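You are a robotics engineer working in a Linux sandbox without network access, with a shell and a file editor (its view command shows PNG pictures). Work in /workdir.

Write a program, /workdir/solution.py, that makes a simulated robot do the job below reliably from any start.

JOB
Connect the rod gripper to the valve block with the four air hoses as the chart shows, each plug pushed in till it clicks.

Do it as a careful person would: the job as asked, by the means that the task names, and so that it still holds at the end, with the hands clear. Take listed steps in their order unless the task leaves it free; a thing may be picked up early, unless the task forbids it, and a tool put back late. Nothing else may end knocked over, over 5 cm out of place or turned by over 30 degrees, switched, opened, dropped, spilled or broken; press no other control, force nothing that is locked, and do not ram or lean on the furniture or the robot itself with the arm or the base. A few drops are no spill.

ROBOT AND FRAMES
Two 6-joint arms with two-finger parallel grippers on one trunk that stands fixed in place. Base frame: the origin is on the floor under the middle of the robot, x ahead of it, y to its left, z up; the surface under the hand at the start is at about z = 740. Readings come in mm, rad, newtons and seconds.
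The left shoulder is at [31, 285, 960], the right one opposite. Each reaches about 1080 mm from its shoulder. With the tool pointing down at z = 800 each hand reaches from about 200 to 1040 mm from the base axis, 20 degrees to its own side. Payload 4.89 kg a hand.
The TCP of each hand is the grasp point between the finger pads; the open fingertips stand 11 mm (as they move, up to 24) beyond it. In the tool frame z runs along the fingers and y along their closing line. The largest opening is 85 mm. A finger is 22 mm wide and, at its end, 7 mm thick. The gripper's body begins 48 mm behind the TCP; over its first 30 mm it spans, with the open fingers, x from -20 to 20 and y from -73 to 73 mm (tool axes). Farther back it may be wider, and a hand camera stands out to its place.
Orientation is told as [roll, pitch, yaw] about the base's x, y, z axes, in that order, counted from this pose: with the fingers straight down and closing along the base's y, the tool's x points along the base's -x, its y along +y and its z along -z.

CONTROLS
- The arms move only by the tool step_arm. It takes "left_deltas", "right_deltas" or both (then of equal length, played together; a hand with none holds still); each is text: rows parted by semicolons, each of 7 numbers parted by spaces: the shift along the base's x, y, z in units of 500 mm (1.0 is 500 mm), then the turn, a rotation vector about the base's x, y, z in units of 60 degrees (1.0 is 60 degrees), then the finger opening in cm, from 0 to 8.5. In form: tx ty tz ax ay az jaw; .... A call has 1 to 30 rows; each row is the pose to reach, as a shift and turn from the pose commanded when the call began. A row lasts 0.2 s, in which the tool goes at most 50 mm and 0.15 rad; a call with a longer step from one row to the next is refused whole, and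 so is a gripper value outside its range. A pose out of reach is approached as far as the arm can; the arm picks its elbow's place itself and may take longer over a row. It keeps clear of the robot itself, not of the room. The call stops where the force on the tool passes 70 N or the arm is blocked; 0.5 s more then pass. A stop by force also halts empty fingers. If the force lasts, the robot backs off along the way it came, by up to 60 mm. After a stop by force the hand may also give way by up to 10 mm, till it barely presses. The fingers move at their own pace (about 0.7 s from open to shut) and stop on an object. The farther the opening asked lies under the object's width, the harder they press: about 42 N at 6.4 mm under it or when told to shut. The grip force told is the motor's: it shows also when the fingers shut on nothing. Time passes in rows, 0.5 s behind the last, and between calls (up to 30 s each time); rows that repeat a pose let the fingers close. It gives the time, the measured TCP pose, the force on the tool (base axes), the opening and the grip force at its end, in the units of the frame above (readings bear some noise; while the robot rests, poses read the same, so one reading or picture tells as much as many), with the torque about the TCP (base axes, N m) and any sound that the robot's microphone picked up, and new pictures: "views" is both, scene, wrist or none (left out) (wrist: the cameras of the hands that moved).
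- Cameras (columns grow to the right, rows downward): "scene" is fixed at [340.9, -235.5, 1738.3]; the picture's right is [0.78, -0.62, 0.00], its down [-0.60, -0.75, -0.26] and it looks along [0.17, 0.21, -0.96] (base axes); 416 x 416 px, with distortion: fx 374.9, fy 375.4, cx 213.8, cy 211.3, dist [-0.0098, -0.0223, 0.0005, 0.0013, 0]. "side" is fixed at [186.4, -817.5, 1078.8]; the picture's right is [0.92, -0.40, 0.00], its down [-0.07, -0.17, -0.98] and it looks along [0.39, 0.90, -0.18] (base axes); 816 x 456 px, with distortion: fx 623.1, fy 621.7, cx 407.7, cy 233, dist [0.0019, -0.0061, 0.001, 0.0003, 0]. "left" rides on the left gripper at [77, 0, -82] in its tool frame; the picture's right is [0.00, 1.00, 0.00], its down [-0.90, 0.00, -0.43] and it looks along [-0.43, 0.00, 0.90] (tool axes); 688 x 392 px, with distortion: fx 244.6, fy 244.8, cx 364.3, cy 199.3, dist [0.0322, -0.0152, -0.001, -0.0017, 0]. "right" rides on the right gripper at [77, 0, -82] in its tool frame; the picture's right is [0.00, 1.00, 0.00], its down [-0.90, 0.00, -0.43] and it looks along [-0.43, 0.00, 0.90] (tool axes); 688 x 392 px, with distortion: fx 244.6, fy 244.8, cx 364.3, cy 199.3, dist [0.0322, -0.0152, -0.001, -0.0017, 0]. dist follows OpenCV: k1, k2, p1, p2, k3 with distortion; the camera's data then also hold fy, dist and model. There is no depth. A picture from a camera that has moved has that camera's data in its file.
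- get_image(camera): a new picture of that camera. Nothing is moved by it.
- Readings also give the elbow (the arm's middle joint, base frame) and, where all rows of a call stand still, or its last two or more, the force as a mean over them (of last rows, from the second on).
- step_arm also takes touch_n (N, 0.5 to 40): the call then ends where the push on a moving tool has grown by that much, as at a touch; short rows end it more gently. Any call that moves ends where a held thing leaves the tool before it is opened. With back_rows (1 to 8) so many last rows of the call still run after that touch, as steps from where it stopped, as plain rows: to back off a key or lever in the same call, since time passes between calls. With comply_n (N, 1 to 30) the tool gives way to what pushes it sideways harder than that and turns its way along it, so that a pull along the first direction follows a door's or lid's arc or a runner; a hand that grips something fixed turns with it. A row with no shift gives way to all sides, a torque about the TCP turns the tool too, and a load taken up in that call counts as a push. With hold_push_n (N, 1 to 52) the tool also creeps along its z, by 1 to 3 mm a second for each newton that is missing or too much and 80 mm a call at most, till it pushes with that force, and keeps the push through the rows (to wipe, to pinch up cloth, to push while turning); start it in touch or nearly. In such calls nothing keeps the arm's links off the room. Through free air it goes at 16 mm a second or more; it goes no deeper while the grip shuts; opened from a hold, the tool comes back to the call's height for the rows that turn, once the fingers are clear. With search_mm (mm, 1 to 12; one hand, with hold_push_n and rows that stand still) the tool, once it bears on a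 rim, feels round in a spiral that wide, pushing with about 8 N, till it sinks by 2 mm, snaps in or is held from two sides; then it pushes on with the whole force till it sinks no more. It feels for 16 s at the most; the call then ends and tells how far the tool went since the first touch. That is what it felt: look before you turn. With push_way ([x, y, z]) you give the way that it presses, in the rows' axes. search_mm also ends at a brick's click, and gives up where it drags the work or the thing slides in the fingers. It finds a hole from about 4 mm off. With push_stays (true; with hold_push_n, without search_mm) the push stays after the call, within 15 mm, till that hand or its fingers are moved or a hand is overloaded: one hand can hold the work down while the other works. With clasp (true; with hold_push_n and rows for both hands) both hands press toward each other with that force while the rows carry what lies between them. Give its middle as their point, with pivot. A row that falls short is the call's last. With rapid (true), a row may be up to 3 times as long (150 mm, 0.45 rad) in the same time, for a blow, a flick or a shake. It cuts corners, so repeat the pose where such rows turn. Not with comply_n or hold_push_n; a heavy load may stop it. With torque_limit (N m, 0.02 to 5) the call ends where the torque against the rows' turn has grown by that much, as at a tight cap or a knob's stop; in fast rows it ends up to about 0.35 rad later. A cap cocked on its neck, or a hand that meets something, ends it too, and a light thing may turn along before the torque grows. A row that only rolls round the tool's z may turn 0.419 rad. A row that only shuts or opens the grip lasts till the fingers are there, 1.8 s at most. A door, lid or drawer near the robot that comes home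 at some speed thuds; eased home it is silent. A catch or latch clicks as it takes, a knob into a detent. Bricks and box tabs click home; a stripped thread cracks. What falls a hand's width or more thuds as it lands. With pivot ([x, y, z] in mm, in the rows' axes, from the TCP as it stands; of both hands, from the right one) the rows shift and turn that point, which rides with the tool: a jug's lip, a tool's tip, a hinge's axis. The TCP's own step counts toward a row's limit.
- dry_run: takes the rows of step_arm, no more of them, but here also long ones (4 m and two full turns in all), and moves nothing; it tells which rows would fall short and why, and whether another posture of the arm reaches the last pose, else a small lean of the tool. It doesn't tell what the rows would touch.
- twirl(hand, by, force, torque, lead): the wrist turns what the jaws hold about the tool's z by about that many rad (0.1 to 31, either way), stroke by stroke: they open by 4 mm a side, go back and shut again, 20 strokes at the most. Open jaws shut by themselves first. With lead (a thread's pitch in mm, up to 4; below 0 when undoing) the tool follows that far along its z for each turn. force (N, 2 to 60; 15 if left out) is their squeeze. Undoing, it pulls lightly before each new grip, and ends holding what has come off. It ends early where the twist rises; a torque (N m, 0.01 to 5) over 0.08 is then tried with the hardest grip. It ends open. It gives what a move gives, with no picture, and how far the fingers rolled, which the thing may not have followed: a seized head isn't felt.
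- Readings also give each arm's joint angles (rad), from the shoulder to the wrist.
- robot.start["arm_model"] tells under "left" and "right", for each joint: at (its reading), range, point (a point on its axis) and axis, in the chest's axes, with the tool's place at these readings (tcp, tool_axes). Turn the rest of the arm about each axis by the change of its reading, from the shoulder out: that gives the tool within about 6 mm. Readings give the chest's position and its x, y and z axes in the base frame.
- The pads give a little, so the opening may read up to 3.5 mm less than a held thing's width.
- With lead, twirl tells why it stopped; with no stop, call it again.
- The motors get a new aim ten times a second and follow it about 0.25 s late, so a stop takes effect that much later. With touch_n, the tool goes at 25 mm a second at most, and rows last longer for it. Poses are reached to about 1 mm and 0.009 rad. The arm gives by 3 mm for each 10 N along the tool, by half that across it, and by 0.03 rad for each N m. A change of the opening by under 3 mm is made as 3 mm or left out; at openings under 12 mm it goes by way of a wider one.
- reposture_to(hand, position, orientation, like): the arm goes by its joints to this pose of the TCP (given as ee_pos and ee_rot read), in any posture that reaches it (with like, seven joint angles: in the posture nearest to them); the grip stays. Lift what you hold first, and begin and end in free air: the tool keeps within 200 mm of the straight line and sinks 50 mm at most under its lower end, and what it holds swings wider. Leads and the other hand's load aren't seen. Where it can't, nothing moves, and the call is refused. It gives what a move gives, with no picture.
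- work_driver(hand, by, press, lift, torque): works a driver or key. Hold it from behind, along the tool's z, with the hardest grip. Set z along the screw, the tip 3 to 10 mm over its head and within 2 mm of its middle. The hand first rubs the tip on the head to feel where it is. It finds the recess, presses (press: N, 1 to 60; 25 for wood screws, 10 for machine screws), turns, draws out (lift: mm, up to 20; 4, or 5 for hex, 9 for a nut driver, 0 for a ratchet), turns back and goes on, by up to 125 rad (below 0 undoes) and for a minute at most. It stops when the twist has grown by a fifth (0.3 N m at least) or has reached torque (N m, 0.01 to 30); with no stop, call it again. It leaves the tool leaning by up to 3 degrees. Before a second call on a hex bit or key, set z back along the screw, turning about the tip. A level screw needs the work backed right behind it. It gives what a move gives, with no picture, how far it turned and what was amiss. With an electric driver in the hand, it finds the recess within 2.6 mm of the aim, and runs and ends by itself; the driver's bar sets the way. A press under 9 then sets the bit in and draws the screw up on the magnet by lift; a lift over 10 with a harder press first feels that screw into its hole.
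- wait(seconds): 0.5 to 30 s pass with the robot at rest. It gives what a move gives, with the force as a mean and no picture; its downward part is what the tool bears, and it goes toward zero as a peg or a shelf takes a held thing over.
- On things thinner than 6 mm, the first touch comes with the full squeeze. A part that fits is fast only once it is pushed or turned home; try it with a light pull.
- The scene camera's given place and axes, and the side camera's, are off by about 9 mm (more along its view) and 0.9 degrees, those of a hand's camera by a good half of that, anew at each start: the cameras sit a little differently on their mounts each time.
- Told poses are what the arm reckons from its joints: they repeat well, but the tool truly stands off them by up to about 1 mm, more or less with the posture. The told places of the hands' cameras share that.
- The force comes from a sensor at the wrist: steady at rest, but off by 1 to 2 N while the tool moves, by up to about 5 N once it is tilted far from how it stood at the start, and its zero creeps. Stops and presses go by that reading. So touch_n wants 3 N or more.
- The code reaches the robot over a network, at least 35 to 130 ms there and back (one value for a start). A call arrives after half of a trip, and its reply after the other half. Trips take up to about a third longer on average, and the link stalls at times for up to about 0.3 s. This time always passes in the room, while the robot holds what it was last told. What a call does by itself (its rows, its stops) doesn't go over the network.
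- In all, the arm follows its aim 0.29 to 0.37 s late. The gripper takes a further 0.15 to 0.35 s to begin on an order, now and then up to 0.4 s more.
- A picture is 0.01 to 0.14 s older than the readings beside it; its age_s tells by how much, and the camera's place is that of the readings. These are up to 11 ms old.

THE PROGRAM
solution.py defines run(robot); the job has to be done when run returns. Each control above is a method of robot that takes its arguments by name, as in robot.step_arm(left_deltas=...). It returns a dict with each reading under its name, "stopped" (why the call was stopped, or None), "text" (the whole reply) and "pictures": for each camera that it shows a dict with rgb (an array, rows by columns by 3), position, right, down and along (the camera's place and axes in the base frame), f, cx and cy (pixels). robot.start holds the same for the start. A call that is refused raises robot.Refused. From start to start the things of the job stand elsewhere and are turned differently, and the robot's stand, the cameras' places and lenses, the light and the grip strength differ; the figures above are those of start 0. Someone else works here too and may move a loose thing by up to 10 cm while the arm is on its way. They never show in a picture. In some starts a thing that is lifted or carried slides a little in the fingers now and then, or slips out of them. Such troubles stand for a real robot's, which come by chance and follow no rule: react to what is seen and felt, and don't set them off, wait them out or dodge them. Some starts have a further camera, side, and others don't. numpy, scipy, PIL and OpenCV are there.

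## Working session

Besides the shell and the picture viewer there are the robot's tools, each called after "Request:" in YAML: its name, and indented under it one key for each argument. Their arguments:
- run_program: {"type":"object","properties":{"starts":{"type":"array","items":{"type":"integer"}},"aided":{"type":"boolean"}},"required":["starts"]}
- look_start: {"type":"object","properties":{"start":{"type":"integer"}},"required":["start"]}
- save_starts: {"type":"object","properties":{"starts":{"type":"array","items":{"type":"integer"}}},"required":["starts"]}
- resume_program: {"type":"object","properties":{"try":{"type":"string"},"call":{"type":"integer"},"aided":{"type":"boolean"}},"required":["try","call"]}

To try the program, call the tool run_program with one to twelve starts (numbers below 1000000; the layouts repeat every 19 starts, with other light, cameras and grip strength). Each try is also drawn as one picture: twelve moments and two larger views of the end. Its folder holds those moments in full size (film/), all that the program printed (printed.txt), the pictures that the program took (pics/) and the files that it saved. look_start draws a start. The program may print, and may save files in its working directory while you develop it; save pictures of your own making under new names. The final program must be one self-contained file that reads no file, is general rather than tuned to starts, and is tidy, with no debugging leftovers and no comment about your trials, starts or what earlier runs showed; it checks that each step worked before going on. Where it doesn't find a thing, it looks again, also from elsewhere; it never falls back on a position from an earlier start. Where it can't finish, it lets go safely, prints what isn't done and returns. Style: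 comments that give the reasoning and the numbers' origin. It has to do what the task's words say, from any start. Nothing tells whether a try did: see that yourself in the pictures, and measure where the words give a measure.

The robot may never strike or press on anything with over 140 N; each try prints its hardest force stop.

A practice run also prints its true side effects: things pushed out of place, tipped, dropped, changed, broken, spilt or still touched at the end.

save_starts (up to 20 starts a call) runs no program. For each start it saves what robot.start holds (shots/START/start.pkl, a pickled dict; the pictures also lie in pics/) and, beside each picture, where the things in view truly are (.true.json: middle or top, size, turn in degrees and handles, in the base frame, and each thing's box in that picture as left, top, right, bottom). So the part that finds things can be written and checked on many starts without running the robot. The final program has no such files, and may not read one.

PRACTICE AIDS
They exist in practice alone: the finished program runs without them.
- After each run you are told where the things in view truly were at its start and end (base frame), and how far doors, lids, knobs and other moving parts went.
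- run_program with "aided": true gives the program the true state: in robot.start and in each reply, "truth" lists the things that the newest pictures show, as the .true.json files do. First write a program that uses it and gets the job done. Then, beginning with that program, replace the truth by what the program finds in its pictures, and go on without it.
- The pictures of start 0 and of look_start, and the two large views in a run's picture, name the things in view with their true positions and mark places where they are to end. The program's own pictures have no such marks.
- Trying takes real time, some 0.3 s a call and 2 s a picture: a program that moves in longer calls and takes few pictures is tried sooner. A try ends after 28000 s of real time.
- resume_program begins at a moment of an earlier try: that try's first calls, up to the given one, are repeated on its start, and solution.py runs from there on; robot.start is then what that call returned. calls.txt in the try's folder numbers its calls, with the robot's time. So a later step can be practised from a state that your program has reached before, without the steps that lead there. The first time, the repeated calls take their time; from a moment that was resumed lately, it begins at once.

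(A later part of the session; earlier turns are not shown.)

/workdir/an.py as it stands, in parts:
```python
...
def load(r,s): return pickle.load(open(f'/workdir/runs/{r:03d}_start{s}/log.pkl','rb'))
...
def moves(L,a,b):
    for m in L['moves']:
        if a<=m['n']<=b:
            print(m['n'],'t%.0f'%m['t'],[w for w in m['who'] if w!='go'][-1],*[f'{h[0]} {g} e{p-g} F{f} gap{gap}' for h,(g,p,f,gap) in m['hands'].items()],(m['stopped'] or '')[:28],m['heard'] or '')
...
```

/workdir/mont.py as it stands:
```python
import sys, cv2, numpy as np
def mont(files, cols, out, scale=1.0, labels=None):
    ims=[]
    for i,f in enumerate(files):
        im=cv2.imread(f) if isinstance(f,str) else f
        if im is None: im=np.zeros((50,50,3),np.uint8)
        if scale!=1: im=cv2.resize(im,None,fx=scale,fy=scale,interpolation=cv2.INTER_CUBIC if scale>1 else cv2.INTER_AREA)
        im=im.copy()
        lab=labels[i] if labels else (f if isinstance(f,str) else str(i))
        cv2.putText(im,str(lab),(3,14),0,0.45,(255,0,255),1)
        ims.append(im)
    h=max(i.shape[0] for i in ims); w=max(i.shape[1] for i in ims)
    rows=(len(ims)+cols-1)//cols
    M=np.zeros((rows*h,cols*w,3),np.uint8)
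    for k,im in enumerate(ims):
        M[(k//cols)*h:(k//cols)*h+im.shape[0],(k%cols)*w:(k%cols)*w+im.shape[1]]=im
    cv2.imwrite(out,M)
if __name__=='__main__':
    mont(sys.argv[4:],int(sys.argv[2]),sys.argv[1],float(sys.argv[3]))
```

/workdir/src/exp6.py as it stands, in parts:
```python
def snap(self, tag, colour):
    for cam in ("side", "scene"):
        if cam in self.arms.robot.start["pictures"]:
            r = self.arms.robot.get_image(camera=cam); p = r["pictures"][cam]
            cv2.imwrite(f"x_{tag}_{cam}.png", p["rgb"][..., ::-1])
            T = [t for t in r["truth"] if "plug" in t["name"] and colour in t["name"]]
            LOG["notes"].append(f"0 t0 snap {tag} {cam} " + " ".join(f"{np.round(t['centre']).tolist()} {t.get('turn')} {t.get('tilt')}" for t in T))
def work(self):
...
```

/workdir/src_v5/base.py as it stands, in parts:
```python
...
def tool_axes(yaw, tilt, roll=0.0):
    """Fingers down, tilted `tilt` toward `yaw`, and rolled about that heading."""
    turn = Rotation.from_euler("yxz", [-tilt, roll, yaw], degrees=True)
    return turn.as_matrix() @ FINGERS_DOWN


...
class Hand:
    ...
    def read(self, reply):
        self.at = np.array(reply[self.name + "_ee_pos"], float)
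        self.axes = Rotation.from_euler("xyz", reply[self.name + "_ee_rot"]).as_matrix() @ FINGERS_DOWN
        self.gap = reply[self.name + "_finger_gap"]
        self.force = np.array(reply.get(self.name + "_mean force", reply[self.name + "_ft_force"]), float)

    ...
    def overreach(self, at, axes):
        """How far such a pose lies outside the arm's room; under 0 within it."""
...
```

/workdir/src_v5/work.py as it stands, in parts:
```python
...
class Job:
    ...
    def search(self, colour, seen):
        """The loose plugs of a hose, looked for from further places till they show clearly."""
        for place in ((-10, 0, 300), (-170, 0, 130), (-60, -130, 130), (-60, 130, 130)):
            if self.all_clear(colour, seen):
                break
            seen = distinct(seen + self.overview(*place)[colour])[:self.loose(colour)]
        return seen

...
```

Request:
run_program:
  starts: [13,17,18,3]
  aided: true

```text
start 13: the program ran to its end; ended at 170 s after 174 calls; force stops 0; side effects: none; picture: runs/021_start13/film.png
truly, at the start (base frame, mm): blue air hose middle [437.0, -193.0, 743.0]; blue hose plug middle [549.0, -117.0, 747.0], turned -65.0 degrees; blue hose plug middle [567.0, -155.0, 747.0], turned -65.0 degrees; yellow air hose middle [532.0, 67.0, 743.0]; yellow hose plug middle [654.0, 131.0, 747.0], turned -71.0 degrees; yellow hose plug middle [663.0, 91.0, 747.0], turned -70.0 degrees; red air hose middle [522.0, -54.0, 745.0]; red hose plug middle [633.0, 6.0, 747.0], turned 125.0 degrees; red hose plug middle [652.0, -23.0, 749.0], turned 96.0 degrees; black air hose middle [432.0, -301.0, 743.0]; black hose plug middle [553.0, -241.0, 747.0], turned -73.0 degrees; black hose plug middle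 [565.0, -281.0, 747.0], turned -73.0 degrees
truly, at the end (base frame, mm): blue air hose middle [437.0, -193.0, 743.0]; blue hose plug middle [549.0, -117.0, 747.0], turned -65.0 degrees; blue hose plug middle [567.0, -155.0, 747.0], turned -65.0 degrees; yellow air hose middle [532.0, 66.0, 743.0]; yellow hose plug middle [654.0, 131.0, 747.0], turned -71.0 degrees; yellow hose plug middle [663.0, 91.0, 747.0], turned -67.0 degrees; red air hose middle [351.0, 476.0, 655.0]; red hose plug middle [466.0, 388.0, 747.0], turned 55.0 degrees; red hose plug middle [401.0, 476.0, 455.0], turned 153.0 degrees; black air hose middle [432.0, -301.0, 743.0]; black hose plug middle [553.0, -241.0, 747.0], turned -73.0 degrees; black hose plug middle [565.0, -281.0, 747.0], turned -73.0 degrees

start 17: the program ran to its end; ended at 184 s after 187 calls; force stops 0; side effects: none; picture: runs/021_start17/film.png
truly, at the start (base frame, mm): blue air hose middle [389.0, -154.0, 745.0]; blue hose plug middle [523.0, -148.0, 747.0], turned 95.0 degrees; blue hose plug middle [510.0, -189.0, 749.0], turned 69.0 degrees; yellow air hose middle [379.0, 201.0, 743.0]; yellow hose plug middle [508.0, 159.0, 747.0], turned -117.0 degrees; yellow hose plug middle [489.0, 121.0, 747.0], turned -117.0 degrees; red air hose middle [419.0, -36.0, 743.0]; red hose plug middle [536.0, 34.0, 747.0], turned -67.0 degrees; red hose plug middle [551.0, -4.0, 747.0], turned -67.0 degrees; black air hose middle [448.0, -349.0, 743.0]; black hose plug middle [568.0, -286.0, 747.0], turned -71.0 degrees; black hose plug middle [582.0, -326.0, 747.0], turned -71.0 degrees; hose chart middle [838.0, -57.0, 928.0], turned -90.0 degrees
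truly, at the end (base frame, mm): blue air hose middle [386.0, 531.0, 745.0]; blue hose plug middle [478.0, 406.0, 748.0], turned 49.0 degrees; blue hose plug middle [537.0, 561.0, 748.0], turned 88.0 degrees; yellow air hose middle [379.0, 201.0, 743.0]; yellow hose plug middle [508.0, 159.0, 747.0], turned -117.0 degrees; yellow hose plug middle [489.0, 121.0, 747.0], turned -117.0 degrees; red air hose middle [419.0, -36.0, 743.0]; red hose plug middle [536.0, 34.0, 747.0], turned -67.0 degrees; red hose plug middle [551.0, -4.0, 747.0], turned -67.0 degrees; black air hose middle [448.0, -349.0, 743.0]; black hose plug middle [568.0, -286.0, 747.0], turned -71.0 degrees; black hose plug middle [582.0, -326.0, 747.0], turned -71.0 degrees

start 18: the program ran to its end; ended at 169 s after 175 calls; force stops 1, the hardest at 78 N; side effects: none; picture: runs/021_start18/film.png
truly, at the start (base frame, mm): blue air hose middle [478.0, -143.0, 743.0]; blue hose plug middle [610.0, -109.0, 747.0], turned -85.0 degrees; blue hose plug middle [613.0, -151.0, 747.0], turned -85.0 degrees; yellow air hose middle [490.0, 173.0, 745.0]; yellow hose plug middle [619.0, 156.0, 749.0], turned 89.0 degrees; yellow hose plug middle [611.0, 120.0, 747.0], turned 63.0 degrees; red air hose middle [530.0, 82.0, 743.0]; red hose plug middle [657.0, 45.0, 747.0], turned -116.0 degrees; red hose plug middle [651.0, 17.0, 747.0], turned -111.0 degrees; black air hose middle [564.0, -342.0, 743.0]; black hose plug middle [699.0, -333.0, 747.0], turned -95.0 degrees; black hose plug middle [696.0, -375.0, 747.0], turned -95.0 degrees; hose chart middle [960.0, -85.0, 928.0], turned -88.0 degrees
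truly, at the end (base frame, mm): blue air hose middle [478.0, -143.0, 743.0]; blue hose plug middle [610.0, -109.0, 747.0], turned -85.0 degrees; blue hose plug middle [613.0, -151.0, 747.0], turned -85.0 degrees; yellow air hose middle [376.0, -522.0, 744.0]; yellow hose plug middle [535.0, -561.0, 748.0], turned 89.0 degrees; yellow hose plug middle [456.0, -384.0, 747.0], turned 134.0 degrees; red air hose middle [530.0, 82.0, 743.0]; red hose plug middle [656.0, 45.0, 747.0], turned -116.0 degrees; red hose plug middle [651.0, 17.0, 747.0], turned -111.0 degrees; black air hose middle [564.0, -342.0, 743.0]; black hose plug middle [699.0, -333.0, 747.0], turned -95.0 degrees; black hose plug middle [696.0, -375.0, 747.0], turned -95.0 degrees

start 3: the program ran to its end; ended at 169 s after 175 calls; force stops 0; side effects: red hose valves does not stay where it was left; picture: runs/021_start3/film.png
truly, at the start (base frame, mm): blue air hose middle [333.0, 21.0, 743.0]; blue hose plug middle [453.0, 61.0, 747.0], turned -85.0 degrees; blue hose plug middle [471.0, 44.0, 747.0], turned -75.0 degrees; yellow air hose middle [341.0, 288.0, 743.0]; yellow hose plug middle [476.0, 298.0, 747.0], turned -95.0 degrees; yellow hose plug middle [473.0, 256.0, 747.0], turned -95.0 degrees; red air hose middle [344.0, 174.0, 745.0]; red hose plug middle [474.0, 174.0, 748.0], turned 96.0 degrees; red hose plug middle [449.0, 100.0, 747.0], turned 51.0 degrees; black air hose middle [315.0, -103.0, 743.0]; black hose plug middle [434.0, -38.0, 747.0], turned -70.0 degrees; black hose plug middle [448.0, -78.0, 747.0], turned -70.0 degrees; hose chart middle [846.0, 98.0, 928.0], turned -91.0 degrees
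truly, at the end (base frame, mm): blue air hose middle [333.0, 21.0, 743.0]; blue hose plug middle [453.0, 61.0, 747.0], turned -85.0 degrees; blue hose plug middle [471.0, 44.0, 747.0], turned -75.0 degrees; yellow air hose middle [341.0, 288.0, 743.0]; yellow hose plug middle [476.0, 298.0, 747.0], turned -95.0 degrees; yellow hose plug middle [473.0, 256.0, 747.0], turned -95.0 degrees; red air hose middle [359.0, -538.0, 664.0]; red hose plug middle [330.0, -532.0, 456.0], turned 54.0 degrees; red hose plug middle [468.0, -403.0, 748.0], turned -63.0 degrees; black air hose middle [315.0, -103.0, 743.0]; black hose plug middle [434.0, -38.0, 747.0], turned -70.0 degrees; black hose plug middle [448.0, -78.0, 747.0], turned -70.0 degrees
```

```bash
cd /workdir && for s in 13 17 18 3; do echo == $s; grep -E 'snap .* s[ci]|!!|short' runs/021_start$s/notes.txt | awk '!/snap/ || $5=="scene" || 1' | sed 's/^0 t0 snap //; s/\.0//g' | awk '{k=$1; if (!(k in seen) || $2!="scene") print; seen[k]=1}' | cut -c1-130; done; python3 - <<'E'
exec(open('/workdir/an.py').read())
import re
L=load(21,18)
for m in L['moves']:
    if m['stopped'] and 'touch' not in m['stopped']: moves(L,m['n']-1,m['n'])
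T=open('runs/021_start17/dry.txt').read().split('\n')
print(T[1][:600])
E
```

```text
== 13
a side [497, 20, 749] None 72 [627, -26, 1075] None 160
b side [632, -100, 840] None 16 [627, -26, 1306] None 160
c side [479, 406, 826] None 5 [522, 419, 1305] None 160
p0 side [507, 357, 747] None 90 [565, 549, 815] None 97
p1 side [522, 328, 747] None 90 [585, 529, 816] None 101
146 !! ['work', 'go'] stopped fell short heard None
146 t100 short 2 350 fell short
p2 side [470, 384, 747] None 90 [535, 560, 816] None 100
p3 side [500, 350, 747] None 90 [565, 549, 817] None 103
p4 side [535, 329, 747] None 90 [585, 530, 818] None 106
167 !! ['work', 'go'] stopped fell short heard None
167 t155 short 5 350 fell short
p5 side [473, 390, 747] None 90 [535, 559, 819] None 110
== 17
a side [479, -117, 759] None 27 [522, -186, 1076] None 158
b side [469, -219, 835] None 9 [522, -186, 1306] None 158
c side [483, 408, 830] None 4 [521, 420, 1305] None 158
p0 side [489, 348, 747] None 90 [564, 551, 816] None 100
p1 side [515, 329, 747] None 90 [584, 531, 817] None 102
159 !! ['work', 'go'] stopped fell short heard None
159 t115 short 2 350 fell short
p2 side [466, 401, 747] None 90 [534, 560, 817] None 105
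p3 side [505, 354, 747] None 90 [564, 550, 818] None 107
p4 side [535, 323, 747] None 90 [584, 530, 818] None 107
180 !! ['work', 'go'] stopped fell short heard None
180 t168 short 5 350 fell short
p5 side [476, 405, 747] None 90 [534, 560, 819] None 111
== 18
123 !! ['work', 'go'] stopped stopped in row 14 (left hand): the force on the tool passed its limit at 78 N (the readings are from
a side [642, 145, 1023] None 153 [572, 46, 755] None 48
b side [626, 157, 1304] None 160 [638, 262, 847] None 22
c side [521, -419, 1305] None 160 [482, -395, 824] None 6
p0 side [565, -549, 814] None 97 [493, -390, 747] None 90
p1 side [584, -529, 814] None 97 [557, -391, 747] None 90
147 !! ['work', 'go'] stopped fell short heard None
147 t100 short 2 350 fell short
p2 side [534, -560, 816] None 97 [461, -385, 747] None 90
p3 side [564, -550, 815] None 97 [490, -378, 751] None 99
p4 side [584, -530, 816] None 98 [559, -389, 747] None 90
168 !! ['work', 'go'] stopped fell short heard None
168 t154 short 5 350 fell short
p5 side [534, -560, 815] None 98 [456, -384, 747] None 90
== 3
a side [483, 173, 1073] None 158 [443, 102, 759] None 29
b side [484, 173, 1303] None 158 [441, 191, 825] None 5
c side [522, -420, 1303] None 158 [496, -399, 825] None 5
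p0 side [562, -550, 814] None 95 [504, -362, 747] None 90
p1 side [583, -530, 814] None 95 [517, -333, 747] None 90
147 !! ['work', 'go'] stopped fell short heard None
147 t100 short 2 350 fell short
p2 side [532, -559, 814] None 96 [462, -386, 747] None 90
p3 side [562, -549, 814] None 96 [494, -346, 747] None 90
p4 side [582, -530, 814] None 96 [516, -333, 747] None 90
168 !! ['work', 'go'] stopped fell short heard None
168 t154 short 5 350 fell short
p5 side [533, -559, 814] None 96 [462, -387, 747] None 90
116 t35 pinch r [605.2 155.7 778.2] e[-0.3  0.3  0.4] F[-0.2 -0.2  0.4] gap20.8  
117 t38 pinch r [605.2 155.7 761.2] e[-0.3  0.2  3.6] F[-0.1 -0.5  1. ] gap20.8 stopped in row 12 (right han 
122 t44 work r [604.7 155.7 890. ] e[ 0.4 -0.3 -0.1] F[ 0.4 -0.2 -0.5] gap13.5  
123 t48 work r [ 604.7  155.7 1070. ] e[ 15.9  -9.7 -49.5] F[ 0.  -2.3 -1.2] gap13.5 stopped in row 14 (left hand 
146 t97 work r [ 500. -420. 1230.] e[-0.4  1.4 -0.5] F[-1.3 -1.4 -0.4] gap13.5  
147 t100 work r [ 400. -450. 1090.] e[11.8  4.5 15. ] F[-0.5 -0.8  0.1] gap13.5 fell short 
167 t151 work r [ 500. -420. 1230.] e[0.1 0.2 0.2] F[-1.6 -1.4  0.2] gap13.5  
168 t154 work r [ 400. -450. 1090.] e[15.5  5.1 21.7] F[-0.6 -1.5 -0.1] gap13.5 fell short 
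1 1070 7 300 | left hand would fall short: row 14 (row 14: the arm would meet the other arm; short by 8.0 mm and 0.0 rad; no clear posture reaches the last pose from here; it does with the tool turned by [-0.262, 0.0, -0.035] rad about the base axes)
```

```bash
cd /workdir && python3 - <<'E'
exec(open('/workdir/an.py').read())
ims=[];labs=[]
for s in (13,17,18,3):
    for k in ('a','b','c','p0'):
        ims.append(cv2.imread(f'runs/021_start{s}/x_{k}_side.png')); labs.append(f'{s} {k}')
mont(ims,4,'v/a.png',0.48,labs)
E
```

```text
(no output)
```

View /workdir/v/a.png

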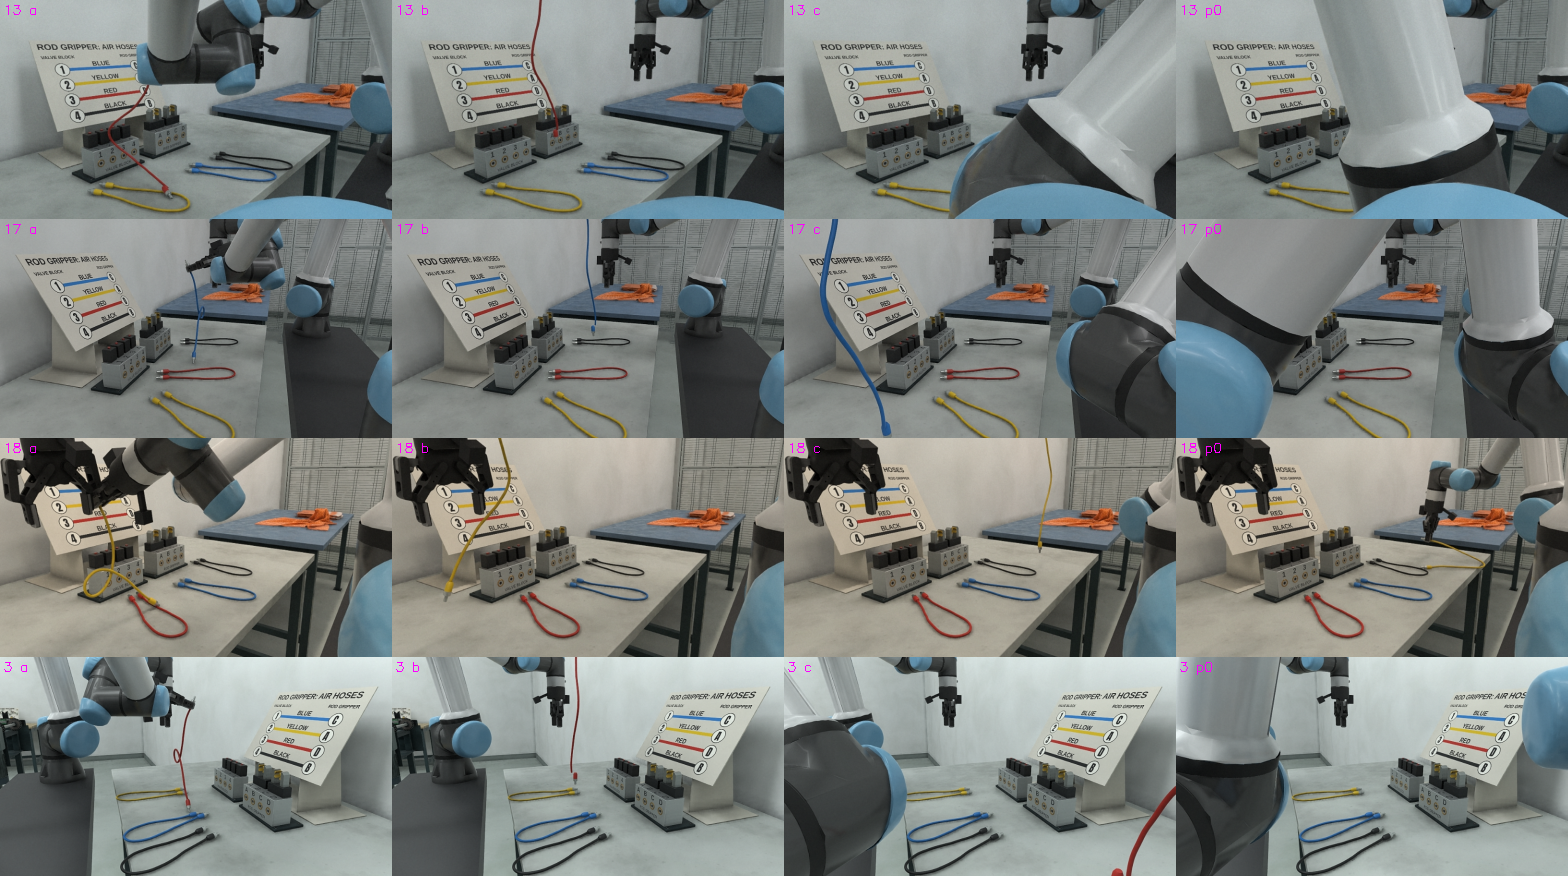

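```bash
cd /workdir
python3 - <<'E'
exec(open('/workdir/an.py').read())
import re
class H(Hand):
    def __init__(s): s.shoulder=np.array([60,420,0.]); s.side=1
import pickle
st=pickle.load(open(glob.glob('shots/*/start.pkl')[0],'rb')); h=Hand('left',1,st); print(h.shoulder)
rows={}
why=set()
for l in open('runs/021_start17/dry.txt').read().split('\n'):
    k,z,tilt,x=map(int,l.split('|')[0].split()); t=l.split('|')[1]
    ys=list(range(300,701,50)) if k==0 else list(range(300,-351,-50))
    bad=set()
    m=re.search(r'fall short: rows? ([^(]*)',t)
    if m:
        for part in m.group(1).split(','):
            n=list(map(int,re.findall(r'\d+',part))); bad|=set(range(n[0],n[-1]+1))
        why.add(re.sub(r'[-\d.]+','',t.split('(')[1].split(';')[0]))
    for i,y in enumerate(ys):
        ok=(i+1) not in bad; mod=h.overreach(np.array([x,y,z]),tool_axes(0,tilt))<0
        rows.setdefault((tilt,z,x),{})[y]={(1,1):'.',(0,0):'#',(1,0):'o',(0,1):'X'}[(int(ok),int(mod))]
for tilt in (7,40,70):
    print('tilt',tilt,' y 700..-350;  z 1070 | 1220 | 1320')
    for x in (300,375,450,550,650): print(x,' | '.join(''.join(rows[tilt,z,x][y] for y in range(700,-351,-50)) for z in (1070,1220,1320)))
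print(why)
E
```

```text
[ 59.9 420.  960. ]
tilt 7  y 700..-350;  z 1070 | 1220 | 1320
300 .....oo..........oooo# | .....oo..........oooo# | .....oo..........oo###
375 ....................oo | ....................## | .................o####
450 .....................o | ...................o## | .................o####
550 ....................o# | .................o#### | ...............o######
650 ..................o### | ...............oo##### | ............oo########
tilt 40  y 700..-350;  z 1070 | 1220 | 1320
300 XXXXX##X.........##### | XXXXX##X.........##### | XXXXX##X.........o####
375 XXXXXX..............o# | XXXXXX.............X## | ....................o#
450 ...................... | .....................o | ...................o##
550 ...................... | ....................o# | ..................oo##
650 .....................# | ...................o## | .................o####
tilt 70  y 700..-350;  z 1070 | 1220 | 1320
300 XXXXX##XXXXXXXXXX##### | XXXXX##XX....XXXX##### | XXXXX##XX....XXXX#####
375 XXXXXXXXXXX......XXX## | XXXXXXXX........XXXX## | XXXXXXXX........XXXX##
450 XXXXXXXX............XX | XXXXXX............XXXX | XXXXXX............XXX#
550 ...................... | ...................... | .....................#
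650 ...................... | .....................# | ....................##
{"row : the arm can't take that pose from this posture", 'row : the arm would meet the other arm', "row : the arm would meet the robot's body", 'row : joint  at its end '}
```

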